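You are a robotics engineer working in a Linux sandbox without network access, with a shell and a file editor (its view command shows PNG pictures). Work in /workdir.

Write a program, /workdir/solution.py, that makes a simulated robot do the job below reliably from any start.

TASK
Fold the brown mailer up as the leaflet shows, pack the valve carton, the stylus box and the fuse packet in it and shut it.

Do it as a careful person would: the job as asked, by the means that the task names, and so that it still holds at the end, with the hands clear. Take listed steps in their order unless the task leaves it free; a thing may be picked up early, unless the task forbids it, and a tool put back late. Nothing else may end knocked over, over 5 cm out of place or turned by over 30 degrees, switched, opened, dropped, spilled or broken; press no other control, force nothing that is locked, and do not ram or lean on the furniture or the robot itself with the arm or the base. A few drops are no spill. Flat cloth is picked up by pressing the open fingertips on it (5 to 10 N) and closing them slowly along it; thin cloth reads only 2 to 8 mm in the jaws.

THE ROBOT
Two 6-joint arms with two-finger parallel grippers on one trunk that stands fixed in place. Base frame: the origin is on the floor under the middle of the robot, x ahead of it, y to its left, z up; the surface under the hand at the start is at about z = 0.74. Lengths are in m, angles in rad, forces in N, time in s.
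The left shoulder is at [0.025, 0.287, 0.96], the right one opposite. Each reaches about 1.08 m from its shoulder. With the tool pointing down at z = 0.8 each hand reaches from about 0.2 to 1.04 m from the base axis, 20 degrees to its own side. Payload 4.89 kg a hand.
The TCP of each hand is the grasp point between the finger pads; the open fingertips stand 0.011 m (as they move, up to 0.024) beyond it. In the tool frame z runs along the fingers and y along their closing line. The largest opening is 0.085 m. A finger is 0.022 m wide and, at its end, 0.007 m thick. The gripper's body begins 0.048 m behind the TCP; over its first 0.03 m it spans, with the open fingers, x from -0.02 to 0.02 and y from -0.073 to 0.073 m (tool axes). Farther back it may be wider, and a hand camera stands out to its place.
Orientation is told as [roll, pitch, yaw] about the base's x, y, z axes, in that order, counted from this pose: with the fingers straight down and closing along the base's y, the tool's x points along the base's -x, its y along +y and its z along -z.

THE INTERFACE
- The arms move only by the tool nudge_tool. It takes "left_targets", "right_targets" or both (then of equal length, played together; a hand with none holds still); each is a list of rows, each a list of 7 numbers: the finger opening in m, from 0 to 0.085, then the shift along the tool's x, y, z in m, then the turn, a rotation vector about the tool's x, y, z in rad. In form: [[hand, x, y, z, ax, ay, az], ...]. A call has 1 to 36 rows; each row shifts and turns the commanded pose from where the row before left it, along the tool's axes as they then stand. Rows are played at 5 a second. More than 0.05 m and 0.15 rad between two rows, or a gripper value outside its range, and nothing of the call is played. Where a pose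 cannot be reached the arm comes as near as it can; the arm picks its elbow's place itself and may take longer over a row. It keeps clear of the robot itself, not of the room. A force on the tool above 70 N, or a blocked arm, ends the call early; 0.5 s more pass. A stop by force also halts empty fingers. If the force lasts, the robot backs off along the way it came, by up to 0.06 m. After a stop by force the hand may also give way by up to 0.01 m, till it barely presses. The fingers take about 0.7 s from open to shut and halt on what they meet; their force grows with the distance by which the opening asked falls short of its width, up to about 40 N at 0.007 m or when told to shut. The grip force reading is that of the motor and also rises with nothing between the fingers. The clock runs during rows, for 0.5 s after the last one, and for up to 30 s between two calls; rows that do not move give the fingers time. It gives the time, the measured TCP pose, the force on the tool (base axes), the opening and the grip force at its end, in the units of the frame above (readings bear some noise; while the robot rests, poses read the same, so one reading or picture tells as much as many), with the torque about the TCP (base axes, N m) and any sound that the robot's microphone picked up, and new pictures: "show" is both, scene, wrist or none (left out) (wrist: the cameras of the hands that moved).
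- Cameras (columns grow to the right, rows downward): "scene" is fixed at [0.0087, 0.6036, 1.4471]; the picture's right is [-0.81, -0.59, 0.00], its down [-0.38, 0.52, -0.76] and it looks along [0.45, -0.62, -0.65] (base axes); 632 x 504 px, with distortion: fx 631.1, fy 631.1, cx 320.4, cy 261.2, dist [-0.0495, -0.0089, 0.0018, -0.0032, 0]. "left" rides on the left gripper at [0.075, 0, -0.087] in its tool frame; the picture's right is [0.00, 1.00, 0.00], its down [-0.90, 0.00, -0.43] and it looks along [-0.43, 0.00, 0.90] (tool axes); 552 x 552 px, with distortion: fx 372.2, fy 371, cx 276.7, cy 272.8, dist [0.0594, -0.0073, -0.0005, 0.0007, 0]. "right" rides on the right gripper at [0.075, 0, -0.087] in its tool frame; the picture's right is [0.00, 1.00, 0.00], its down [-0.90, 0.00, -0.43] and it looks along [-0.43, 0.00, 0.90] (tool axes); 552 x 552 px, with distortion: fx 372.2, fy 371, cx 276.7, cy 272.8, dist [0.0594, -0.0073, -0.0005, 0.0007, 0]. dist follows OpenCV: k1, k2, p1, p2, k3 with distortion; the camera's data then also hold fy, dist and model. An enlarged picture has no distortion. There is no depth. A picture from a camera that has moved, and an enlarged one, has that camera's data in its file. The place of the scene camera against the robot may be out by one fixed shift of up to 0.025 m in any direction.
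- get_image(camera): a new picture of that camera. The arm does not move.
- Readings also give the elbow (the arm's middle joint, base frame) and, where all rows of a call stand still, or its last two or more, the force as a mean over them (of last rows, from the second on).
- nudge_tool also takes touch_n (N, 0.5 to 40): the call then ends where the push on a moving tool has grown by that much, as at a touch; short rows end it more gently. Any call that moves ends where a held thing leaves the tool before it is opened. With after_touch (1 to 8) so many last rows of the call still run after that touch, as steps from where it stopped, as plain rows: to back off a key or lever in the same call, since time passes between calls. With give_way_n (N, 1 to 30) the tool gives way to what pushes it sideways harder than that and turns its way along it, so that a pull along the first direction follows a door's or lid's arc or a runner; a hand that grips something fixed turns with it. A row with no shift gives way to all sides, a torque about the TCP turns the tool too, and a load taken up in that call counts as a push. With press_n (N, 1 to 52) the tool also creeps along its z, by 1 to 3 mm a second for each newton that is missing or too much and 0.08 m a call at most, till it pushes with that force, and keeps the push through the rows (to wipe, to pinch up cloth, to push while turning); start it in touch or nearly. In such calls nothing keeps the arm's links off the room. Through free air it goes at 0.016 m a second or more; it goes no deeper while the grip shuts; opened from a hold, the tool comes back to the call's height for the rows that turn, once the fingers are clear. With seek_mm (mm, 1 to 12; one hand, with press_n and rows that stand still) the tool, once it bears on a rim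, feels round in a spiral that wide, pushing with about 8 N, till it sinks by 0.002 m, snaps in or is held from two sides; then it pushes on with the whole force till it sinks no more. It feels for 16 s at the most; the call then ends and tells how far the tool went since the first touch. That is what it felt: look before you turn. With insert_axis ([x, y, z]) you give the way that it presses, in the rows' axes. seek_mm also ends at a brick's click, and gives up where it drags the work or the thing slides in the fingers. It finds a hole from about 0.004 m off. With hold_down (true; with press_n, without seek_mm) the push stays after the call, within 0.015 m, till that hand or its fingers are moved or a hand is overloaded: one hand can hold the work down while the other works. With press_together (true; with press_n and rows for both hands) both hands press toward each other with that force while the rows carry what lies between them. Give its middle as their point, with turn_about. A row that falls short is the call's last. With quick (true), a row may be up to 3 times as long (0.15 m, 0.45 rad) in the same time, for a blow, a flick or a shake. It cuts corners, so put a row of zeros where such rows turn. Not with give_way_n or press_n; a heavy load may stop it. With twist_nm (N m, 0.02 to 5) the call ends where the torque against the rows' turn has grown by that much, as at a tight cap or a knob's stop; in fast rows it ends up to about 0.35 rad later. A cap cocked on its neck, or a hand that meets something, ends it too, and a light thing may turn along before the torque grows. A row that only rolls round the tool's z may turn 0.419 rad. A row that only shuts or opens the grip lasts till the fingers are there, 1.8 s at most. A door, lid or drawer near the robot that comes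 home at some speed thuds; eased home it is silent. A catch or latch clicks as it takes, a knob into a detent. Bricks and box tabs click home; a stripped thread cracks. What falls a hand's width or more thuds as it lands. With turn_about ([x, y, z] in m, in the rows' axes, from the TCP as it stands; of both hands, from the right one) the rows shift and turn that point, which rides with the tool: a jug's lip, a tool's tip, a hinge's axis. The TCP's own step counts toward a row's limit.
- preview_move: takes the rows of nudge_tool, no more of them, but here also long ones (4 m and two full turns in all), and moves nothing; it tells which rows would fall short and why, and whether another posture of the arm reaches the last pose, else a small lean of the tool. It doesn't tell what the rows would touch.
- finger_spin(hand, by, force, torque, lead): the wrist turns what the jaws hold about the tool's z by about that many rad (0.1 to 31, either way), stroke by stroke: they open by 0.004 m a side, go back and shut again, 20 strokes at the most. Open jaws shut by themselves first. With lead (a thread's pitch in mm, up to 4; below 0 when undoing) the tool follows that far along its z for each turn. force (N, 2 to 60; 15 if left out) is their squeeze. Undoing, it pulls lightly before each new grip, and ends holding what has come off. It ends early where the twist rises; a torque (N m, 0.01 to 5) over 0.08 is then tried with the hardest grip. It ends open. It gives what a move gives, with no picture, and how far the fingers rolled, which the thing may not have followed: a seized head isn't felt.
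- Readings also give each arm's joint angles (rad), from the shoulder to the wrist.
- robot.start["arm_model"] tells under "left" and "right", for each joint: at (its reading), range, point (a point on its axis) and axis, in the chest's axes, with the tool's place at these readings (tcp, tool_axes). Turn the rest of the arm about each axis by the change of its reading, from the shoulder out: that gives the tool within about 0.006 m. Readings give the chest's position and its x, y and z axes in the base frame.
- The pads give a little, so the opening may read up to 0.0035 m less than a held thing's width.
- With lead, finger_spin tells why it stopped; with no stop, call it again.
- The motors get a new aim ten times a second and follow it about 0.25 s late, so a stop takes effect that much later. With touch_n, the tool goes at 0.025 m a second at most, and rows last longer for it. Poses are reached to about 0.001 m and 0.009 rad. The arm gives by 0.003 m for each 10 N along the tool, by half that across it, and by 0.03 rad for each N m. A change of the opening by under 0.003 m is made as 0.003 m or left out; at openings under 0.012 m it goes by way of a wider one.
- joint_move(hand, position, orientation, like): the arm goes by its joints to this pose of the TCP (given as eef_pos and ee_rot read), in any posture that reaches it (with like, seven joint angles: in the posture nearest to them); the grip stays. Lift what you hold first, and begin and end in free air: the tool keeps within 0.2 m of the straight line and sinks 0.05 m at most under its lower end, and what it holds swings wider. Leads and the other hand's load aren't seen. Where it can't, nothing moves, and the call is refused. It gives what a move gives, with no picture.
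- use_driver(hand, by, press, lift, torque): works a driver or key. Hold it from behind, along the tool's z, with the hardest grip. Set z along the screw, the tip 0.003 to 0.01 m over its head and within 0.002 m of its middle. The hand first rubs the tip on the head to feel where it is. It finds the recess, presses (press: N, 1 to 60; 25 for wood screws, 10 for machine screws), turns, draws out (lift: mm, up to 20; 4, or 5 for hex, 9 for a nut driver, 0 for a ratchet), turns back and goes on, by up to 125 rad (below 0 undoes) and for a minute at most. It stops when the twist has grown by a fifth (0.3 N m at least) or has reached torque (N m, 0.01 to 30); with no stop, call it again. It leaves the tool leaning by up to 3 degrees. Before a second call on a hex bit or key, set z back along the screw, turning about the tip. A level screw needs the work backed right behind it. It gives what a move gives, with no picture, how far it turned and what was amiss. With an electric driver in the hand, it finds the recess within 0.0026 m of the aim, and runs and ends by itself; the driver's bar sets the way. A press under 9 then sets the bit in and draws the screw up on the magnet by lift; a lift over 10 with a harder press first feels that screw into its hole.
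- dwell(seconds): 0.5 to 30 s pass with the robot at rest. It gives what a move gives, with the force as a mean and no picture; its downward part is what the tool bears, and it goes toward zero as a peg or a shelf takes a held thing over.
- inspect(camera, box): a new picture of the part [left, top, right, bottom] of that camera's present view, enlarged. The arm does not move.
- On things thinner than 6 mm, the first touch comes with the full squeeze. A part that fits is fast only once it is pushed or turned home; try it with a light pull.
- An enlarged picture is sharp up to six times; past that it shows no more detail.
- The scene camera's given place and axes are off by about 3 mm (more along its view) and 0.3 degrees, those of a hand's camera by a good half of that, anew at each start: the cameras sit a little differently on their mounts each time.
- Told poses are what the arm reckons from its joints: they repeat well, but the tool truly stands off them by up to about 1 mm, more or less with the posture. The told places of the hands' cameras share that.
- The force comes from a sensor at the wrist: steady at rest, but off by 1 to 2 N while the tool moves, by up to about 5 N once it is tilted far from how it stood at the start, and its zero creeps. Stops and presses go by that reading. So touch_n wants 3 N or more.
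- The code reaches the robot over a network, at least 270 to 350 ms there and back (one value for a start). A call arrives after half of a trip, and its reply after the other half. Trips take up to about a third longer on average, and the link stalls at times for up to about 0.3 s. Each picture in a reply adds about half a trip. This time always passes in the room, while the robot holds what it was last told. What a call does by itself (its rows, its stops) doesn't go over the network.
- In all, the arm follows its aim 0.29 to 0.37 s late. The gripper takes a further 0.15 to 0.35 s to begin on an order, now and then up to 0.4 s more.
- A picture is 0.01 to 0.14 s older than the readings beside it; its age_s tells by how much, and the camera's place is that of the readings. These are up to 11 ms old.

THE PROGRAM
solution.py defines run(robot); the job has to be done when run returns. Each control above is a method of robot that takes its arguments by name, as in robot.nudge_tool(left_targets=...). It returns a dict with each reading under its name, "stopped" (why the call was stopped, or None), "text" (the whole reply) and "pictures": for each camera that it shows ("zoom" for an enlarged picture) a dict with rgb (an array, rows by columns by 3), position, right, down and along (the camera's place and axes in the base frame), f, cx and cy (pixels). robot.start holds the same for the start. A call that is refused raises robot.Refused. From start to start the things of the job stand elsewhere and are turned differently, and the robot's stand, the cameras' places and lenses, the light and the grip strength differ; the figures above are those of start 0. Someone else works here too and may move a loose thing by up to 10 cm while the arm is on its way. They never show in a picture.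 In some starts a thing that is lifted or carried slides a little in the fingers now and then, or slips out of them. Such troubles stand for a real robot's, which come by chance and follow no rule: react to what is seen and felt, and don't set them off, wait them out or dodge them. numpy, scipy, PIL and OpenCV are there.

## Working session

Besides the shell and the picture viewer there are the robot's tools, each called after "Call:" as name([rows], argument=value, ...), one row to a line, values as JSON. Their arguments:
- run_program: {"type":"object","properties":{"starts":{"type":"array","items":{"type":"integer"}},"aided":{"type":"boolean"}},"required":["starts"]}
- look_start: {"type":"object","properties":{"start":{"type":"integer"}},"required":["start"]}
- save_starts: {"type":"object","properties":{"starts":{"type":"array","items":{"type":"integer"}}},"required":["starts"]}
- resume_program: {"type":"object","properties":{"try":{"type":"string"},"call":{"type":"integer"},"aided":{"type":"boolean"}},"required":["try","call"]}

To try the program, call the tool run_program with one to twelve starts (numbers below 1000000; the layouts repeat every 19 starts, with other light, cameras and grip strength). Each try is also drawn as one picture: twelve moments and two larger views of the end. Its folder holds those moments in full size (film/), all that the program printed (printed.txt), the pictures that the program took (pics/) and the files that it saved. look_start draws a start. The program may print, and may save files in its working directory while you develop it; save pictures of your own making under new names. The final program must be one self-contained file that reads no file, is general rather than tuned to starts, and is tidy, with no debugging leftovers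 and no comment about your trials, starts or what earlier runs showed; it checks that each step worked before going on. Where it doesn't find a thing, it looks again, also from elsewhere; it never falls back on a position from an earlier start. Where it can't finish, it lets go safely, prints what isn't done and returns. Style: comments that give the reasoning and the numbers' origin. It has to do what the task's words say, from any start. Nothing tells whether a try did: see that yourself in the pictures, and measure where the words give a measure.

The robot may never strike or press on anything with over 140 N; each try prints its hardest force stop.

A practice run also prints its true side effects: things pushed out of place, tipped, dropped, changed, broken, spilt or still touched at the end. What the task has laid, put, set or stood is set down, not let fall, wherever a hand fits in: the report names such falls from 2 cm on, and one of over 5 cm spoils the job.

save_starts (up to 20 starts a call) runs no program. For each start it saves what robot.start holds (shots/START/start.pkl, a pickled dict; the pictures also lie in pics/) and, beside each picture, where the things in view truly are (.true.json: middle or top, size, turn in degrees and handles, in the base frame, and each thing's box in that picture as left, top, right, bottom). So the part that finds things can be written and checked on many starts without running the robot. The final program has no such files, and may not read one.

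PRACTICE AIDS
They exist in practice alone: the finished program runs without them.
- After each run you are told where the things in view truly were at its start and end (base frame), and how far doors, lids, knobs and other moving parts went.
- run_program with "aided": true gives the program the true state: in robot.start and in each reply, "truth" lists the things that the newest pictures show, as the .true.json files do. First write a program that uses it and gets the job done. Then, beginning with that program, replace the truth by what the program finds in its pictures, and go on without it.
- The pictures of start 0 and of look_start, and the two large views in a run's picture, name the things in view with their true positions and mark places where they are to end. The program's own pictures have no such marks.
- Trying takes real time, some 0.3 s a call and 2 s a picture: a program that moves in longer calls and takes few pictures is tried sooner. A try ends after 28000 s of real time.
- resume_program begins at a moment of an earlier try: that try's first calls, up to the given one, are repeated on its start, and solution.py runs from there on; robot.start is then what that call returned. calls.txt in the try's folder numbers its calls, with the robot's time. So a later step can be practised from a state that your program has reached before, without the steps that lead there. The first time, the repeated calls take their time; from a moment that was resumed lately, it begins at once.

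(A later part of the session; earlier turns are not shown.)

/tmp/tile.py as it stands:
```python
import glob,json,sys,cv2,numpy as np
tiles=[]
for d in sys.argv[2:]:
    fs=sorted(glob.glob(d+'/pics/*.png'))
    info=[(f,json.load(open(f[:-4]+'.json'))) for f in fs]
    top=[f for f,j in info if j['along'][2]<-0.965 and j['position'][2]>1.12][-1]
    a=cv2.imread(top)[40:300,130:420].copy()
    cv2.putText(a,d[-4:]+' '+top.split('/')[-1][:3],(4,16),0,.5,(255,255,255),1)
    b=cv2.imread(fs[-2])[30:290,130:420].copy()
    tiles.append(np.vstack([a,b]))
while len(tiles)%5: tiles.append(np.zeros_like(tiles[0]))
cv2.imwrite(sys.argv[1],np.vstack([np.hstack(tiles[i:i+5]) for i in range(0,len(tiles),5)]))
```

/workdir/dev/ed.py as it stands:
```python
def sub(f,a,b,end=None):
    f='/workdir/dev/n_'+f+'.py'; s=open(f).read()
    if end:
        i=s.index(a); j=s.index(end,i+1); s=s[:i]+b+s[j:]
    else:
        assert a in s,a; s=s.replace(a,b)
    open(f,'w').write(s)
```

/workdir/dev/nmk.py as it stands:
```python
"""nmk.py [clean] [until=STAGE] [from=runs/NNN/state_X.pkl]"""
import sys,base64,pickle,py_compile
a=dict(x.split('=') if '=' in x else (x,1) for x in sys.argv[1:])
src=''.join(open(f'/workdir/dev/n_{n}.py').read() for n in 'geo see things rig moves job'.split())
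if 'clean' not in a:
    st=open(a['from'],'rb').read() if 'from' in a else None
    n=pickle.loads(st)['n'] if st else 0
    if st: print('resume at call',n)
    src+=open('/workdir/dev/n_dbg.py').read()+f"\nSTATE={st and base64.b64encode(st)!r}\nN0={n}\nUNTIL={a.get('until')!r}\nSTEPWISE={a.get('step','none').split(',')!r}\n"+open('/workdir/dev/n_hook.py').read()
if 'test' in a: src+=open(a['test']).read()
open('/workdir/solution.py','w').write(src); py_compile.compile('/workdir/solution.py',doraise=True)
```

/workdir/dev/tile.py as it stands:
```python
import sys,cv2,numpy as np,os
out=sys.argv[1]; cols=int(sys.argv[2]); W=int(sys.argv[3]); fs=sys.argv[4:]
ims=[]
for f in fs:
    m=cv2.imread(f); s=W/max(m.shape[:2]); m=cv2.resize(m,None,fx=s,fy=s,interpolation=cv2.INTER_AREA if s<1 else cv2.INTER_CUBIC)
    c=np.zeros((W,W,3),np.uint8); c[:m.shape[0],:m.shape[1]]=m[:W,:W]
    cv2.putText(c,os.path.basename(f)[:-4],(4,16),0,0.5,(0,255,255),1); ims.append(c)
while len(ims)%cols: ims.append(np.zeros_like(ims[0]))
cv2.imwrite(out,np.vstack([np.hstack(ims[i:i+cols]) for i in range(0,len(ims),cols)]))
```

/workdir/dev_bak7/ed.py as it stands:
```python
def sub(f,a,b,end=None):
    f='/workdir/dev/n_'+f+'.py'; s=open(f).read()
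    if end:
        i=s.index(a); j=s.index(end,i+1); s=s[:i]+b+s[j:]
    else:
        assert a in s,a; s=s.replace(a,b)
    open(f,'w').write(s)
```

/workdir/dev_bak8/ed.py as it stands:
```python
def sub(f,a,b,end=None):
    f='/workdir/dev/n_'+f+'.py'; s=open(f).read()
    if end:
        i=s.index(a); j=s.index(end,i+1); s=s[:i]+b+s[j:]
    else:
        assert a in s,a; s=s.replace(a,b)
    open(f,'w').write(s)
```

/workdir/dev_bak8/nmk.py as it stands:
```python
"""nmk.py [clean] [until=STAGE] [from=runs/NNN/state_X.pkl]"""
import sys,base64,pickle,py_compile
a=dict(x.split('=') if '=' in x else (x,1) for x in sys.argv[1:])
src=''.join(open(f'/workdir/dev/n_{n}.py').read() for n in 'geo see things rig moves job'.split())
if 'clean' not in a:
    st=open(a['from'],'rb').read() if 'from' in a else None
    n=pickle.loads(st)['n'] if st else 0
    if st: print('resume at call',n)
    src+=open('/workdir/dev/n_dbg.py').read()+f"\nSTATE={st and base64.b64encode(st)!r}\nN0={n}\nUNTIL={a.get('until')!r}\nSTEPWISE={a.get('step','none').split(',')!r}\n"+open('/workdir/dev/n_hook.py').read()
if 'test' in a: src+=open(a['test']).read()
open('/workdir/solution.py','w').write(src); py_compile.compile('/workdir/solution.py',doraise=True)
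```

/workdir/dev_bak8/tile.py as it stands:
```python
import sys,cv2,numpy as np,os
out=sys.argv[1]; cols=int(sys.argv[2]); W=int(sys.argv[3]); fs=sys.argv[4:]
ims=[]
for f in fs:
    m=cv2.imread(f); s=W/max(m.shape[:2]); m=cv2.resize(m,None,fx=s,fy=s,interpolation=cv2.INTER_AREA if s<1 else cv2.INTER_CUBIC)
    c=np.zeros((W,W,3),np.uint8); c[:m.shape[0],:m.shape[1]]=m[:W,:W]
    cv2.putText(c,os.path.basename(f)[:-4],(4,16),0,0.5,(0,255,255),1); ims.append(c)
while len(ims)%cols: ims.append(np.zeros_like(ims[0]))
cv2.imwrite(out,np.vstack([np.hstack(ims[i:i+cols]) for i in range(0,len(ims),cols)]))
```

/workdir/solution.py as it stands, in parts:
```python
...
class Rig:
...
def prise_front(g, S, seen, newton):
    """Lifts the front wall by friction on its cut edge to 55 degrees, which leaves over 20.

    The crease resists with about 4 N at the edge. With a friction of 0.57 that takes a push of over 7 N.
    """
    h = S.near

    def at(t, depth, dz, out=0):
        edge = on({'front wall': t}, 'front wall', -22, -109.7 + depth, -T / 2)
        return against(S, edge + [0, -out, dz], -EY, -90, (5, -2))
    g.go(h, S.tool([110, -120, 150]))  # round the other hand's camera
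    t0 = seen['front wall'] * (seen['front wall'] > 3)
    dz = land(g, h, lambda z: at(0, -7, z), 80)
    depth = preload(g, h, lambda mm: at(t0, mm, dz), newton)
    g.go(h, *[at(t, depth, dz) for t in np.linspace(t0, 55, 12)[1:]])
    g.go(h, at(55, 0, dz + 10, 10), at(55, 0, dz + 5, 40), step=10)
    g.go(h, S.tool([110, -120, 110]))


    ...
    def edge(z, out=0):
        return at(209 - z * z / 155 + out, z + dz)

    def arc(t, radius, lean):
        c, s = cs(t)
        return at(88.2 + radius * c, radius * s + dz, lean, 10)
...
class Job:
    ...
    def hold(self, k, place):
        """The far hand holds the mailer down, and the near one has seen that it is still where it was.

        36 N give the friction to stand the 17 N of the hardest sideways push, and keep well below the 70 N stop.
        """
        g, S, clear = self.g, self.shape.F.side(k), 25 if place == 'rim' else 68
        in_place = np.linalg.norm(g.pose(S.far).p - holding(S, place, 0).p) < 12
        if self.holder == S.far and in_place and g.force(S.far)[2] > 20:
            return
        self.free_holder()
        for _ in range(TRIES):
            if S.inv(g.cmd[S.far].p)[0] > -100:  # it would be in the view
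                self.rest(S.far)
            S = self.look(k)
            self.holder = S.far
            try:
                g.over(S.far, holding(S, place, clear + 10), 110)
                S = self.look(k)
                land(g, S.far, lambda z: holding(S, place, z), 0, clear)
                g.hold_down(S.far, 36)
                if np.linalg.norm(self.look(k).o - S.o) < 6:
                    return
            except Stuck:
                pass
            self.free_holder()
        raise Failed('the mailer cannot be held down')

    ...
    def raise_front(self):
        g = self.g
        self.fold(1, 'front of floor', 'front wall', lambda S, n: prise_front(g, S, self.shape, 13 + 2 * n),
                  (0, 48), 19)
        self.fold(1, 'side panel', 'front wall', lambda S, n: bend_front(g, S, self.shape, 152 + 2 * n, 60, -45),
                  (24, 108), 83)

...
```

```bash
cd /workdir/dev; python - <<'E'
from ed import sub
sub('job','prise_front(g, S, self.shape, 13 + 2 * n)','prise_front(g, S, self.shape, 16 + n)')
sub('job','36 N give the friction to stand the 17 N of the hardest sideways push','36 N give the friction to stand the 18 N of the hardest sideways push')
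sub('moves','''    The crease resists with about 4 N at the edge. With a friction of 0.57 that takes a push of over 7 N.
''','''    The crease resists with about 4 N at the edge, which at a friction of 0.57 takes a push of over 7 N. The push
    is set to twice that, since it slackens as the card gives and the edge leaves its ideal arc.
''')
E
cd /workdir; python dev/nmk.py clean; awk 'length>120{print FILENAME": "FNR": "length}' solution.py; wc solution.py; python -m pyflakes solution.py 2>&1 | head; cat dev/n_geo.py dev/n_rig.py
```

```text
 1632 11701 79903 solution.py
python3.13: No module named pyflakes
"""Folds the brown mailer, packs the valve carton, the stylus box and the fuse packet in it, and shuts it.

The order is the leaflet's: back and front wall up, the four ears in, both sides rolled over the ears till their
tabs click, the contents, the tuck flap and the lid's wings, and last the lid. One hand holds the mailer down while
the other folds.

Folded card springs back. A crease yields from about 15 degrees on and keeps some 0.6 of what it is bent beyond
that, a little more the longer it is held. So a panel that has to stand square by itself is bent to 150 or more.

The mailer is found by fitting a model of its hinged panels to the edges in the hand cameras' pictures. That gives
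its place and the angle of every crease, and each fold is checked in that way before the next one begins.

Lengths are in mm and angles in degrees; they are converted where they meet the robot's interface.
"""
import re

import cv2
import numpy as np
from scipy.optimize import least_squares
from scipy.spatial.transform import Rotation as Rot

EX, EY, EZ = np.eye(3)
R0 = np.diag([-1.0, 1.0, -1.0])  # the tool's axes at roll = pitch = yaw = 0
HANDS = ('left', 'right')
TABLE = 740.0  # the table's nominal height; moves that end on it feel for the rest
T = 2.7  # the card's thickness


class Failed(Exception):
    """A step that cannot be finished; the text says which."""


class Stuck(Exception):
    """A move that met something unexpected, or missed what it should have met."""


# ---------------------------------------------------------------- poses and frames

def rot(axis, deg):
    return Rot.from_rotvec(np.radians(deg) * np.asarray(axis, float)).as_matrix()


def cs(deg):
    return np.cos(np.radians(deg)), np.sin(np.radians(deg))


def wrap(deg, period=360):
    return (deg + period / 2) % period - period / 2


def unit(v):
    return v / np.maximum(np.linalg.norm(v, axis=-1, keepdims=True), 1e-9)


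def dot(a, b):
    return (a * b).sum(-1)


def reach(w):
    """How far the fingertips stand beyond the TCP at opening w: 11 when open, 24 when shut.

    Each finger swings on a link of 57.5, which at full opening spans 37 sideways and 44 along the tool.
    """
    y = 37 - (85 - w) / 2
    return 11 + np.sqrt(57.5 ** 2 - y * y) - 44


def attitude(twist, lean):
    """The axes of a hand that points down, turned about the vertical and then leant toward +x and +y."""
    return Rot.from_rotvec([-lean[1], lean[0], 0], degrees=True).as_matrix() @ rot(EZ, twist) @ R0


def twist_lean(R):
    """The inverse of attitude."""
    up = -R[:, 2]
    lean = unit(up[:2]) * np.degrees(np.arctan2(np.hypot(*up[:2]), up[2]))
    spin = Rot.from_rotvec([lean[1], -lean[0], 0], degrees=True).as_matrix() @ R @ R0
    return np.degrees(np.arctan2(spin[1, 0], spin[0, 0])), lean


class Pose:
    """A hand's TCP and axes in the base frame, and its opening."""

    def __init__(self, p, R, w):
        self.p, self.R, self.w = np.asarray(p, float), R, w

    def moved(self, d=0, w=None):
        return Pose(self.p + d, self.R, self.w if w is None else w)

    @property
    def tips(self):
        return self.p + self.R[:, 2] * reach(self.w)


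class Frame:
    """A frame on the table. At yaw -90 its Y points away from the robot and its X to the robot's right.

    With k = -1 its X is mirrored, so that one description of a move serves both hands:
    the near hand is the one on the +X side, the far hand the other.
    """

    def __init__(self, x, y, yaw, k=1):
        self.o, self.yaw, self.k = np.array([x, y, TABLE], float), yaw, k
        self.M = rot(EZ, yaw) @ np.diag([k, 1.0, 1.0])
        self.near, self.far = ('right', 'left')[::k]

    def side(self, k):
        return Frame(*self.o[:2], self.yaw, k)

    def pt(self, p):
        return self.o + np.asarray(p, float) @ self.M.T

    def inv(self, P):
        return (np.asarray(P) - self.o) @ self.M

    def tool(self, p, cam=-90, lean=(0, 0), w=0.0, at=(0, 0, 0)):
        """The pose that puts the middle of the fingertips, shifted by `at` in the tool's axes, on p.

        cam is the bearing in which the hand's camera stands out; lean tilts the hand's body toward +X and +Y.
        """
        R = attitude(cam + 180, lean)
        tcp = np.asarray(p, float) - R @ (np.asarray(at, float) + [0, 0, reach(w)])
        return Pose(self.pt(tcp), self.M @ R @ np.diag([1.0, self.k, 1.0]), w)

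    def gaze(self, p, cam=-90, lean=(0, 0), away=320):
        """The pose that shows p, that far beyond the fingertips, in the part of the picture above the fingers."""
        return self.tool(p, cam, lean, 85, at=(-23, 0, away))


# ---------------------------------------------------------------- the mailer

def mirrored(outline, kx, ky=1):
    return [(kx * x, ky * y) for x, y in outline]


def whole(half):
    return half + mirrored(half, -1)[::-1]


# The die-cut blank, measured lying flat, from the middle of its floor with Y toward the lid.
# Each panel: its parent, a point on the crease between them, the axis about which it folds inward, its outline.
EAR = [(85, 55), (127.3, 55), (131.3, 59.3), (131.3, 92.3), (106, 106), (85, 107.5)]
WING = [(77, 112), (85, 112.7), (93, 116), (101, 121.5), (110, 131), (118, 141), (126, 153.5), (126, 185), (77, 203.3)]
FLAP = [(73, 209.2), (73, 240), (71.3, 248.4), (66.5, 255.5), (59.4, 260.3), (51, 262)]
PANELS = {
    'floor': (None, None, None, whole([(88.2, -51.5), (88.2, 51.5)])),
    'front wall': ('floor', (0, -51.5), -EX, whole([(85, -109.7), (85, -51.5)])),
    'back wall': ('floor', (0, 51.5), EX, whole([(85, 51.5), (85, 109.7)])),
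    'lid': ('back wall', (0, 109.7), EX, whole([(77, 109.7), (77, 209.2)])),
    'tuck flap': ('lid', (0, 209.2), EX, whole(FLAP)),
}
PANELS.update({
    f'{side} {name}': (parent, (k * x, 0), -k * EY, mirrored(outline, k))
    for side, k in (('left', -1), ('right', 1))
    for name, parent, x, outline in (
        ('front ear', 'front wall', 85, mirrored(EAR, 1, -1)),
        ('back ear', 'back wall', 85, EAR),
        ('outer wall', 'floor', 88.2, [(88.2, -53.5), (146.4, -53.5), (146.4, 53.5), (88.2, 53.5)]),
        ('wall top', side + ' outer wall', 146.4, [(146.4, -49.8), (153.2, -49.5), (153.2, 49.5), (146.4, 49.8)]),
        ('inner wall', side + ' wall top', 153.2, [(153.2, -49.5), (209, -46.4), (209, 46.4), (153.2, 49.5)]),
        ('lid wing', 'lid', 77, WING))
})
CREASES = list(PANELS)[1:]  # a crease goes by the name of the panel that it carries


def carries(crease, panel):
    """Whether folding this crease moves that panel."""
    return panel is not None and (panel == crease or carries(crease, PANELS[panel][0]))


def placed(angles):
    """Each panel's turn and shift, from the flat blank to the mailer with its creases at these angles."""
    out = {'floor': (np.eye(3), EZ * T / 2)}
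    for name in CREASES:
        parent, point, axis, _ = PANELS[name]
        (Rp, tp), R, p = out[parent], rot(axis, angles.get(name, 0.0)), np.array([*point, 0.0])
        out[name] = (Rp @ R, tp + Rp @ (p - R @ p))
    return out


def on(angles, name, x, y, z=0.0):
    """Where this point of the flat blank comes to lie; z = -T / 2 is on the panel's outside."""
    R, t = placed(angles)[name]
    return R @ np.array([x, y, z], float) + t


def facing(angles, name):
    """The normal of the panel's outside."""
    return -placed(angles)[name][0][:, 2]


class Shape:
    """Where the mailer lies and how far each crease is folded."""

    def __init__(self, F, angles):
        self.F, self.angles = F, {name: angles.get(name, 0.0) for name in CREASES}

    def __getitem__(self, name):
        return self.angles[name]


# ---------------------------------------------------------------- the arms

class Rig:
    """Drives the hands by poses in the base frame.

    cmd is the pose that each hand was last sent to, trail the way that it has come since its last look, and
    clicks the count of clicks heard. A pose that is repeated in a path gives the arm (0.3 s late) or the fingers
    (about 1 s) time to arrive, at 0.2 s a row.
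    """

    def __init__(self, robot):
        self.robot, self.last, self.clicks = robot, robot.start, 0
        self.cmd = {h: self.pose(h) for h in HANDS}
        self.trail = {h: [] for h in HANDS}

    def width(self, h):
        return self.last[h + '_width'] * 1000

    def pose(self, h):
        R = Rot.from_euler('xyz', self.last[h + '_ee_rot']).as_matrix() @ R0
        return Pose(np.array(self.last[h + '_eef_pos']) * 1000, R, float(np.clip(self.width(h), 0, 85)))

    def force(self, h):
        return np.array(self.last.get(h + '_mean force', self.last[h + '_ft_force']))

    def resync(self, h):
        self.cmd[h] = self.pose(h).moved(w=self.cmd[h].w)

    def path(self, h, poses, step=45, turn=8):
        """Steps through the poses, within a row's limits of 50 mm and 8.6 degrees.

        Blending twist and lean, not taking the shortest turn, keeps the wrist from winding up to its stop.
        """
        out, a = [], self.cmd[h]
        for b in poses:
            (ta, la), (tb, lb) = twist_lean(a.R), twist_lean(b.R)
            swing = np.hypot(tb - ta, np.linalg.norm(lb - la))
            n = int(max(1, np.ceil(np.linalg.norm(b.p - a.p) / step), np.ceil(swing / turn)))
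            for u in np.arange(1, n + 1) / n:
                out.append(Pose(a.p + (b.p - a.p) * u, attitude(ta + (tb - ta) * u, la + (lb - la) * u), b.w))
            a = b
        return out

    def rows(self, h, path):
        rows, a = [], self.cmd[h]
        for b in path:
            turn = Rot.from_matrix(a.R.T @ b.R).as_rotvec()
            rows.append([float(v) for v in (b.w / 1000, *(a.R.T @ (b.p - a.p) / 1000), *turn)])
            a = b
        return rows

    def play(self, paths, carrying=False, roughly=False, show='none', **options):
        """Plays the hands' paths together, 36 rows a call. True if a touch that was asked for ended them.

        Any other stop raises Stuck, and so does ending over 5 mm short of the aim, unless roughly will do.
        """
        n = max(map(len, paths.values()))
        paths = {h: p + p[-1:] * (n - len(p)) for h, p in paths.items()}
        for i in range(0, n, 36):
            targets = {h + '_targets': self.rows(h, p[i:i + 36]) for h, p in paths.items()}
            self.last = self.robot.nudge_tool(**targets, show=show if i + 36 >= n else 'none', **options)
            stop = self.last['stopped']
            self.clicks += bool(re.search('heard:.*click', self.last['text']))
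            row = re.search(r'row (\d+)', stop or '')
            done = min(n, i + (36 if not stop else int(row[1]) - 1 if row else 0))
            short = False
            for h, p in paths.items():
                self.trail[h] += p[i:done]
                self.cmd[h] = p[min(done, n - 1) if stop else done - 1]
                beyond = h + ' hand out of reach' in self.last['text']
                short |= beyond and np.linalg.norm(self.pose(h).p - self.cmd[h].p) > 5
                if stop or beyond or 'press_n' in options:
                    self.resync(h)
            if short and not stop and not roughly:
                raise Stuck('a place is out of reach')
            if stop and 'left the tool' in stop and not carrying:
                # Card that slides from between the fingers as it is folded is no loss.
                rest = {h: self.path(h, p[done:done + 1]) + p[done + 1:] for h, p in paths.items()}
                return self.play(rest, carrying, roughly, show, **options)
            if stop and ('touch_n' not in options or 'left the tool' in stop):
                raise Stuck(stop)
            if stop:
                return True
        return False

    def go(self, h, *poses, step=45, turn=8, **options):
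        return self.play({h: self.path(h, poses, step, turn)}, **options)

    @staticmethod
    def raised(pose, z):
        """The pose, lifted if need be till its fingertips are z over the table."""
        return pose.moved(EZ * max(0, TABLE + z - pose.tips[2]))

    def over(self, h, pose, z, *then, **options):
        """Up till the fingertips are z over the table, across, and down to the pose."""
        return self.go(h, self.raised(self.cmd[h], z), self.raised(pose, z), pose, *then, **options)

    def touch(self, h, pose, newton=5, **options):
        """Goes toward the pose at 10 mm/s till something is felt; gives the height that was left."""
        self.go(h, pose, step=2, touch_n=newton, **options)
        return self.pose(h).p[2] - pose.p[2]

    def hold_down(self, h, newton):
        """Presses straight down, and keeps pressing while the other hand works."""
        a = self.cmd[h]
        self.play({h: [a] * 6}, press_n=newton, insert_axis=[float(v) for v in a.R.T @ -EZ], hold_down=True)

    def let_go(self, h):
        """Lifts the hand off what it bears on; fingers that are apart open a little more."""
        self.resync(h)
        a = self.cmd[h].moved(w=min(85, self.cmd[h].w + 10 * (self.cmd[h].w > 0)))
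        self.play({h: [a.moved(EZ * z) for z in (0, 10, 20, 25, 25)]}, roughly=True)
        self.resync(h)

    def back_out(self, h):
        """The way that the hand came in is the one way known to be open."""
        try:
            if self.trail[h]:
                self.go(h, *self.trail[h][::-1], roughly=True)
        except Stuck:
            self.let_go(h)

    def wait(self, seconds):
        for left in range(seconds, 0, -30):
            self.last = self.robot.dwell(seconds=min(left, 30))
```

```bash
cd /workdir; cat dev/n_see.py dev/n_things.py; ls /tmp/tile.py dev/tile.py; cat dev/tops.py
```

```text
# ---------------------------------------------------------------- seeing the mailer

def ramp(value, start, width):
    return np.clip((value - start) / width, 0, 1)


class View:
    """A hand camera's picture without its distortion; kind holds how much each pixel looks like card and table."""

    def __init__(self, pic, hand):
        self.hand = hand
        self.K = np.array([[pic['f'], 0, pic['cx']], [0, pic['fy'], pic['cy']], [0, 0, 1]])
        self.told = np.array(pic['position']) * 1000, np.array([pic['right'], pic['down'], pic['along']])
        self.rgb = cv2.GaussianBlur(cv2.undistort(np.float32(pic['rgb']), self.K, np.array(pic['dist'])), (0, 0), 0.7)
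        # Ratios of colours do not change with the light's strength. The card is redder than green by over a tenth,
        # the green table is not. Red that nears clipping is made up for, and under 28 counts a colour is only grain.
        r, g, b = np.moveaxis(self.rgb + 2, -1, 0)
        warm = np.log(r / g) + 0.3 * ramp(r, 215, 35)
        card = ramp(warm, 0.05, 0.08) * ramp(np.log(r / b), 0.1, 0.08) * ramp(r, 28, 8)
        table = ramp(warm, 0.1, -0.06) * ramp(np.log(g / b), 0.04, 0.06) * ramp(g, 28, 8)
        self.kind = np.dstack([card, table]).astype(np.float32)
        self.mount(np.zeros(6))

    def mount(self, error):
        """Corrects the camera's told place by a shift along its own axes and a turn."""
        eye, axes = self.told
        self.eye, self.axes = eye + error[:3] @ axes, rot(error[3:], 1).T @ axes
        return self

    def without(self, hand):
        """Blanks out the other hand: balls of its girth along its axis, from the fingers to the wrist."""
        for back, radius in ((-10, 20), (20, 35), (70, 66), (120, 55), (170, 50), (220, 55), (270, 65)):
            ball = hand.p - hand.R[:, 2] * back
            depth = (ball - self.eye) @ self.axes[2]
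            if depth > 2 * radius:
                middle = np.int32(self.project(ball)).tolist()
                cv2.circle(self.kind, middle, int(radius * self.K[0, 0] / depth), (0, 0), -1)
        return self

    def project(self, P):
        q = (P - self.eye) @ self.axes.T @ self.K.T
        return q[..., :2] / np.maximum(q[..., 2:], 1)

    def ground(self, px, z=TABLE):
        """The point at height z that this pixel shows."""
        ray = np.concatenate([px, np.ones_like(px[..., :1])], -1) @ np.linalg.inv(self.K).T @ self.axes
        return self.eye + ray * (z - self.eye[2]) / np.minimum(ray[..., 2:], -0.05)


def sample(image, px):
    return cv2.remap(image, np.float32(px), None, cv2.INTER_LINEAR)


def outline_points():
    """Points every 5 mm round each panel (panel, place, outward normal), and each panel's bounding planes."""
    points, planes = [], []
    for i, (_, _, _, outline) in enumerate(PANELS.values()):
        V = np.c_[outline, np.zeros(len(outline))]
        planes.append([(*EZ, T / 2), (*-EZ, T / 2)])
        for a, b in zip(V, np.roll(V, -1, 0)):
            out = unit(np.cross(b - a, EZ))
            out *= np.sign(out @ (a - V.mean(0)))
            planes[-1].append((*out, out @ a))
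            n = round(np.linalg.norm(b - a) / 5)
            points += [(i, *(a + (b - a) * (j + 0.5) / n), *out) for j in range(n)]
    points = np.array(points)
    return points[:, 0].astype(int), points[:, 1:4], points[:, 4:], [np.array(p) for p in planes]


PANEL_OF, EDGE_AT, EDGE_OUT, PLANES = outline_points()
CARRIES = np.array([[carries(crease, panel) for panel in PANELS] for crease in PANELS])
# The table keeps the floor's own creases from folding outward; the others can.
LOWEST = np.array([-2 if PANELS[name][0] == 'floor' else -60 for name in CREASES])


def edges(view, F, angles):
    """The points of the card's edges that this view should show.

    For each: its place, its pixel, the edge's normal in the picture, the pixels that it moves along that normal
    per mm in space, whether the table lies behind it (skyline), and its panel. Last, where the panels lie.
    """
    parts = [(F.M @ R, F.pt(t)) for R, t in placed(angles).values()]
    R, t = (np.array(v)[PANEL_OF] for v in zip(*parts))
    P, out = np.einsum('nij,nj->ni', R, EDGE_AT) + t, np.einsum('nij,nj->ni', R, EDGE_OUT)
    face = R[:, :, 2] * np.sign(dot(R[:, :, 2], view.eye - P))[:, None]
    P = P + face * T / 2
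    ray = P - view.eye
    across = unit(np.cross(np.cross(out, face), ray))
    across *= np.sign(dot(across, out))[:, None]
    length = np.linalg.norm(ray, axis=1)
    # One ray is cast 3 px outside the edge and one just inside it. An edge shows where the first meets no panel
    # till well behind it, and the second none before it.
    rays = unit(ray + across * length[:, None] * np.array([0.008, -0.002])[:, None, None])
    hit = np.full((2, len(P)), np.inf)
    for i, ((Ri, ti), planes) in enumerate(zip(parts, PLANES)):
        rate = rays @ Ri @ planes[:, :3].T + 1e-12
        at = (planes[:, 3] - planes[:, :3] @ ((view.eye - ti) @ Ri)) / rate
        enter, leave = np.where(rate < 0, at, 0).max(-1), np.where(rate > 0, at, np.inf).min(-1)
        hit = np.where((enter < leave) & (PANEL_OF != i), np.minimum(hit, enter), hit)
    px = view.project(P)
    sight = ray / length[:, None]
    # Edges that are seen end on or lie within 8 px of the picture's border tell nothing.
    oblique = np.abs(dot(np.cross(out, face), sight)) < 0.97
    oblique &= (dot(face, sight) < -0.06) | (dot(out, sight) < -0.5)
    keep = (hit[0] > length + 10) & (hit[1] > length - 10) & oblique & (np.abs(px - 275.5) < 268).all(1)
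    step = view.project(P + across) - px
    along = unit(view.project(P + np.cross(out, face)) - px)
    normal = along[:, ::-1] * [1, -1]
    normal *= np.sign(dot(normal, step))[:, None]
    gain = across * dot(normal, step)[:, None]
    return P[keep], px[keep], normal[keep], gain[keep], np.isinf(hit[0])[keep], PANEL_OF[keep], parts


def match(view, px, normal, skyline, span):
    """How far (px, up to span) along its normal each edge is really seen, whether it is, and whether it could be.

    An edge is a crest of contrast with card 3 px inside it and, 3 px outside, what the model expects there.
    """
    u = np.arange(-span - 3, span + 4.0)
    at = px[:, None] + normal[:, None] * u[:, None]
    rgb, kind = sample(view.rgb, at), sample(view.kind, at)
    # Grain grows with the root of the brightness.
    contrast = np.abs(rgb[:, 2:] - rgb[:, :-2]).sum(-1) / np.sqrt(rgb[:, 1:-1].sum(-1) + 30)
    beyond = np.where(skyline[:, None], kind[:, 6:, 1], kind[:, 6:, 0])
    peak = contrast[:, 2:-2]
    crest = (peak >= contrast[:, 1:-3]) & (peak >= contrast[:, 3:-1])
    score = crest * np.minimum(peak, 5) * kind[:, :-6, 0] * beyond * (1 - 0.5 * (u[3:-3] / span) ** 2)
    j, n = score.argmax(1), np.arange(len(px))
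    a, b, c = (contrast[n, j + d] for d in (1, 2, 3))
    shift = u[j + 3] + np.clip(0.5 * (c - a) / np.maximum(2 * b - a - c, 1e-6), -0.5, 0.5)
    clear = np.minimum(kind[:, span].sum(1), kind[:, span + 6].sum(1)) > 0.6
    # Card against card needs twice the contrast, since shadows and the flutes make such lines too.
    return shift, score[n, j] > np.where(skyline, 0.5, 1.0), clear


def refine(views, guess, slack, spans=(12, 12, 8, 5, 3, 3, 2), error=None):
    """Fits the shape to the edges by Gauss-Newton steps, seeking them within ever fewer pixels.

    slack tells how far each crease may be from the guess. With error, the spread of the camera's six mounting
    errors, these are fitted too. The result's score ranks rival fits, and its quality is the number of edge
    points found for each one that is missed.
    """
    start = np.r_[guess.F.o[:2], guess.F.yaw, [guess[n] for n in CREASES], np.zeros(6)]
    sigma = np.r_[20, 20, 10, [slack.get(n, 0.3) for n in CREASES], np.full(6, 1e-4) if error is None else error]
    s = start.copy()
    for span in spans:
        shape = Shape(Frame(*s[:3]), dict(zip(CREASES, s[3:])))
        H, b = np.diag(sigma ** -2), (start - s) / sigma ** 2
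        shape.found, shape.missed = np.zeros((2, len(PANELS)))
        for view in views:
            if error is not None:
                view.mount(s[-6:])
            P, px, normal, gain, skyline, panel, parts = edges(view, shape.F, shape.angles)
            if not len(P):
                continue
            shift, found, clear = match(view, px, normal, skyline, span)

            def turn(axis, point):
                return np.radians(dot(gain, np.cross(axis, P - point)))
            J = [gain[:, 0], gain[:, 1], turn(EZ, shape.F.o)]
            for i, name in enumerate(CREASES, 1):
                (R, t), (_, point, axis, _) = parts[i], PANELS[name]
                J.append(turn(R @ axis, R @ [*point, 0] + t) * CARRIES[i, panel])
            J = np.array(J + [-gain @ a for a in view.axes] + [-turn(a, view.eye) for a in view.axes])
            weight = found * np.where(skyline, 1, 0.3) / (1 + (shift / (0.35 * span)) ** 2)
            H, b = H + J * weight @ J.T, b + J @ (weight * shift)
            np.add.at(shape.found, panel, found)
            np.add.at(shape.missed, panel, clear & ~found)
        s += np.linalg.solve(H, b)
        s[3:-6] = np.maximum(s[3:-6], LOWEST)
    shape.F, shape.angles, shape.error = Frame(*s[:3]), dict(zip(CREASES, s[3:])), s[-6:]
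    # The panels that have just been moved decide between rivals; the many points of the rest would drown them.
    shape.score = (shape.found - shape.missed) @ [1 if slack.get(name, 0) > 5 else 0.2 for name in PANELS]
    # A wrong fit misses about as many points as it finds. The floor of 28 makes a sound one need 70 points.
    shape.quality = shape.found.sum() / max(28, shape.missed.sum())
    shape.sound = shape.quality > 2.5
    return shape


def search(views, guess, span, turn):
    """The shift (up to span) and turn of this shape that best put card inside its outline and table outside.

    Steps of 10 mm and 5 degrees come near enough for refine to take over.
    """
    steps = np.arange(-span, span + 1, 10)
    shifts = np.stack(np.meshgrid(steps, steps, 0), -1).reshape(-1, 1, 3)
    best = (-np.inf, guess.F)
    for yaw in guess.F.yaw + np.arange(-turn, turn + 1, 5):
        F, total = Frame(*guess.F.o[:2], yaw), np.zeros(len(shifts))
        for view in views:
            P, _, _, gain, skyline, _, _ = edges(view, F, guess.angles)
            P, out = P[skyline][::3], 9 * unit(gain[skyline][::3])
            if len(P):
                inside, outside = (sample(view.kind, view.project(P + d + shifts)) for d in (-out, out))
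                total += (inside[..., 0] * outside[..., 1]).sum(1)
        best = max(best, (total.max(), Frame(*(F.o + shifts[total.argmax(), 0])[:2], yaw)), key=lambda c: c[0])
    return Shape(best[1], guess.angles)


def cover(view, shape):
    """The pixels that the mailer covers, with 3 px to spare."""
    mask = np.zeros(view.rgb.shape[:2], np.uint8)
    for name, (R, t) in placed(shape.angles).items():
        corners = np.array([(x, y, z) for x, y in PANELS[name][3] for z in (-T, T)]) @ R.T + t
        cv2.fillConvexPoly(mask, cv2.convexHull(np.int32(view.project(shape.F.pt(corners)).round())), 1)
    return cv2.dilate(mask, np.ones((7, 7))) > 0


def standing_out(view, shape):
    """The area (mm2) of card that joins the mailer but lies outside this shape's outline."""
    inside, card = cover(view, shape), np.uint8(view.kind[..., 0] > 0.5)
    labels = cv2.connectedComponents(card)[1]
    own = (labels == np.bincount(labels[inside & (card > 0)], minlength=1).argmax()) & (card > 0)
    return (own & ~inside).sum() * (np.linalg.norm(view.eye - shape.F.o) / view.K[0, 0]) ** 2


def lid_step(view, S, lid):
    """The contrast across the line where a lid at this angle would have its edge: lit top against shaded wing."""
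    def brightness(x, z):
        line = [on({'back wall': 90, 'lid': lid}, 'lid', x, y, z) for y in range(165, 205, 2)]
        return sample(view.rgb, view.project(S.pt([line]))).sum(-1) + 1
    return abs(np.median(np.log(brightness(72, -T / 2) / brightness(77 + T / 2, 2.5))))


# ---------------------------------------------------------------- seeing the items and the room

SIZES = {'valve carton': (72, 24, 24), 'stylus box': (52, 36, 18), 'fuse packet': (46, 38, 17)}  # as measured
CUBE = np.array([(x, y, z) for x in (-0.5, 0.5) for y in (-0.5, 0.5) for z in (0, 1)])
COMPASS = np.array(cs(np.arange(0, 360, 15)))
# The table as far as the arms reach, every 5 mm.
GRID = np.stack(np.meshgrid(np.arange(100, 1100, 5), np.arange(-700, 700, 5), TABLE, indexing='ij'), -1)[:, :, 0]


class Item:
    """A small box on the table; size is its length, width and height as it lies."""

    def __init__(self, x, y, yaw, size):
        self.at, self.yaw, self.size = np.array([x, y]), wrap(yaw, 180), size

    def frame(self):
        """Its long side lies along this frame's Y, as it will in the mailer."""
        return Frame(*self.at, self.yaw - 90)


def tint(view, name, pale=False):
    """The pixels of this item's colour: the stylus box is blue, the fuse packet red and the valve carton yellow.

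    Brown card loses about as much from red to green as from green to blue; red loses more in the first step and
    yellow more in the second: by about 0.5 in the logarithms, against 0.1 for card and up to 0.3 for shaded table.
    Deep shadow has no telling colour.

    In the mailer, where there is no table to be taken for them, pale colours count too. Glare shrinks both steps,
    but unless red is clipped, yellow's second step stays over 4.6 times its first. The carton's top is lit to some
    200 counts there, which tells it from the shaded walls at under 100.
    """
    r, g, b = np.log(np.moveaxis(view.rgb + 4, -1, 0))
    if name == 'stylus box':
        return (b - g > 0.04) & (b - r > 0.15)
    if name == 'fuse packet':
        return (r - g > (0.15 if pale else 0.25)) & (r - g > 2 * (g - b))
    yellow = g - b - 1.2 * (r - g)
    if pale:
        return ((yellow > 0.31) | (g - b > 4.6 * (r - g)) & (r < np.log(256))) & (r > np.log(130))
    return (yellow > 0.38) & (r - g > -0.02) & (r > np.log(45))


def spot_item(views, name, shape):
    """The box of this size and colour that best explains a patch lying on the table, or None.

    A box fits where its outline reaches as far as the patch in every direction, within 2.2 mm.
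    """
    a, b, c = SIZES[name]
    best, least = None, 2.2
    for view in views:
        seed = tint(view, name)
        # The valve carton's shaded sides look like card, so card away from the mailer counts toward its patch.
        mask = (seed | (view.kind[..., 0] > 0.5)) & ~cover(view, shape) if name == 'valve carton' else seed
        mask = cv2.morphologyEx(np.uint8(mask), cv2.MORPH_CLOSE, np.ones((3, 3)))
        mask = cv2.morphologyEx(mask, cv2.MORPH_OPEN, np.ones((3, 3)))
        _, labels, stats, middles = cv2.connectedComponentsWithStats(mask)
        for i in np.flatnonzero(stats[1:, 4] > 200) + 1:
            patch, middle = labels == i, view.ground(middles[i], TABLE + c / 2)
            scale = (middle - view.eye) @ view.axes[2] / view.K[0, 0]
            if not 0.5 * b * c < stats[i, 4] * scale ** 2 < 3 * a * b or seed[patch].mean() < 0.1:
                continue
            # Without table round it, the patch is a drawing on the leaflet or a part of the robot.
            ring = cv2.dilate(np.uint8(patch), np.ones((13, 13))) > cv2.dilate(np.uint8(patch), np.ones((7, 7)))
            if view.kind[ring, 1].mean() < 0.35:
                continue
            extent = (np.argwhere(patch)[:, ::-1] @ COMPASS).max(0)
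            # After a slip it may lie on a narrow face, but that is believed only where it fits clearly better.
            for size, doubt in (((a, b, c), 0), ((a, c, b), 0.6), ((b, c, a), 0.6)):
                def misfit(s):
                    gap = (view.project(Frame(*s).pt(CUBE * size)) @ COMPASS).max(0) - extent
                    return (gap - np.clip(gap.mean(), -1.5, 1.5)) * scale  # blur swells or shrinks a patch evenly
                for yaw in (0, 60, 120):
                    fit = least_squares(misfit, [*middle[:2], yaw], diff_step=1e-4, max_nfev=30)
                    error = np.sqrt(np.mean(fit.fun ** 2)) + doubt
                    if error < least:
                        best, least = Item(*fit.x, size), error
    return best


def spot_near(view, name, F, bounds, pale=False):
    """The low and high corner (mailer frame) of the patch of this item's colour within these bounds, or None.

    This serves in and beside the mailer, where a wall may hide much of it; 400 px are a quarter of its top.
    """
    mask = cv2.morphologyEx(np.uint8(tint(view, name, pale)), cv2.MORPH_OPEN, np.ones((2, 2)))
    px = np.argwhere(mask)
    q = F.inv(view.ground(px[:, ::-1].astype(float), TABLE + T + SIZES[name][2]))[:, :2]
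    patch = cv2.connectedComponents(cv2.dilate(mask, np.ones((9, 9))))[1][tuple(px.T)]
    within = (np.abs(q) < bounds).all(1)
    q = q[within & (patch == np.bincount(patch[within], minlength=1).argmax())]
    return np.percentile(q, [1, 99], axis=0) if len(q) > 400 else None


def map_room(views, blank, items):
    """How far each grid point is from anything but bare table, the blank and the items; and the leaflet's points.

    A point is table if any view shows it green. The leaflet is the large bright patch beyond the blank (over
    400 points, a hand's area) that no view shows green.
    """
    green, paper = np.zeros((2, *GRID.shape[:2]), bool)
    for view in views:
        r, g, b = np.moveaxis(sample(view.rgb, view.project(GRID)), -1, 0)
        known = sample(np.uint8(cover(view, blank)), view.project(GRID)) > 0
        green |= known | (g > r) & (g > 1.1 * b) & (r < 230) & (g > 35)
        paper |= (r >= g) & (r > 130)
    for item in items:
        green |= np.linalg.norm(GRID[..., :2] - item.at, axis=-1) < 55
    paper = cv2.morphologyEx(np.uint8(paper & ~green), cv2.MORPH_CLOSE, np.ones((3, 3)))
    paper = cv2.morphologyEx(paper, cv2.MORPH_OPEN, np.ones((5, 5)))
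    ahead = (GRID[..., 0] > blank.F.o[0] + 100) & (np.abs(GRID[..., 1]) < 420)
    _, labels, stats, _ = cv2.connectedComponentsWithStats(paper * np.uint8(ahead))
    leaflet = np.isin(labels, np.flatnonzero(stats[1:, 4] > 400) + 1)
    green = cv2.morphologyEx(np.uint8(green), cv2.MORPH_CLOSE, np.ones((5, 5))) & ~leaflet
    return 5 * cv2.distanceTransform(np.pad(green, 1), cv2.DIST_L2, 5)[1:-1, 1:-1], GRID[leaflet]

/tmp/tile.py
dev/tile.py
import glob,json
def V(f):
    pic=json.load(open(f[:-4]+'.json')); pic['rgb']=cv2.imread(f)[...,::-1]
    return View(pic,'left' if 'left' in f else 'right')
def frame_of(j):
    def res(s):
        P=Frame(*s).gaze((0,0,15),-90,(0,13),300)
        return np.r_[P.p+P.R@[75,0,-87]-np.array(j['position'])*1000, 300*(P.R[:,1]-j['right'])]
    f=least_squares(res,[500,0,-90]); return Frame(*f.x), np.abs(f.fun).max()
def tops(pat):
    for d in sorted(sum((glob.glob(p) for p in pat),[])):
        out=[]
        for f in sorted(glob.glob(d+'/pics/*.png')):
            if 'scene' in f: continue
            j=json.load(open(f[:-4]+'.json'))
            if j['along'][2]<-0.965 and j['position'][2]>1.12 and j['along'][0]>0.15:
                F,e=frame_of(j)
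                if e<8: out.append((f,F))
        yield d,out
```

```bash
cd /workdir/dev; python - <<'E'
from ed import sub
sub('moves','''The push
    is set to twice that, since it slackens as the card gives and the edge leaves its ideal arc.
''','''It has to
    last all along the edge's arc, which the hand follows blind, so the push at the start is over twice that.
''')
E
cd /workdir; python dev/nmk.py clean; awk 'length>120{print FILENAME": "FNR": "length}' solution.py; grep -n "print\|open(\|truth\|pickle" solution.py; grep -n -A6 "^def prise_front" solution.py; cp solution.py cand_b.py
```

```text
1628:        print('The mailer is folded, packed and shut.')
1630:        print(f'Stopped: {why}. Not done: {", ".join(to_do.values())}.')
808:def prise_front(g, S, seen, newton):
809-    """Lifts the front wall by friction on its cut edge to 55 degrees, which leaves over 20.
810-
811-    The crease resists with about 4 N at the edge, which at a friction of 0.57 takes a push of over 7 N. It has to
812-    last all along the edge's arc, which the hand follows blind, so the push at the start is over twice that.
813-    """
814-    h = S.near
```

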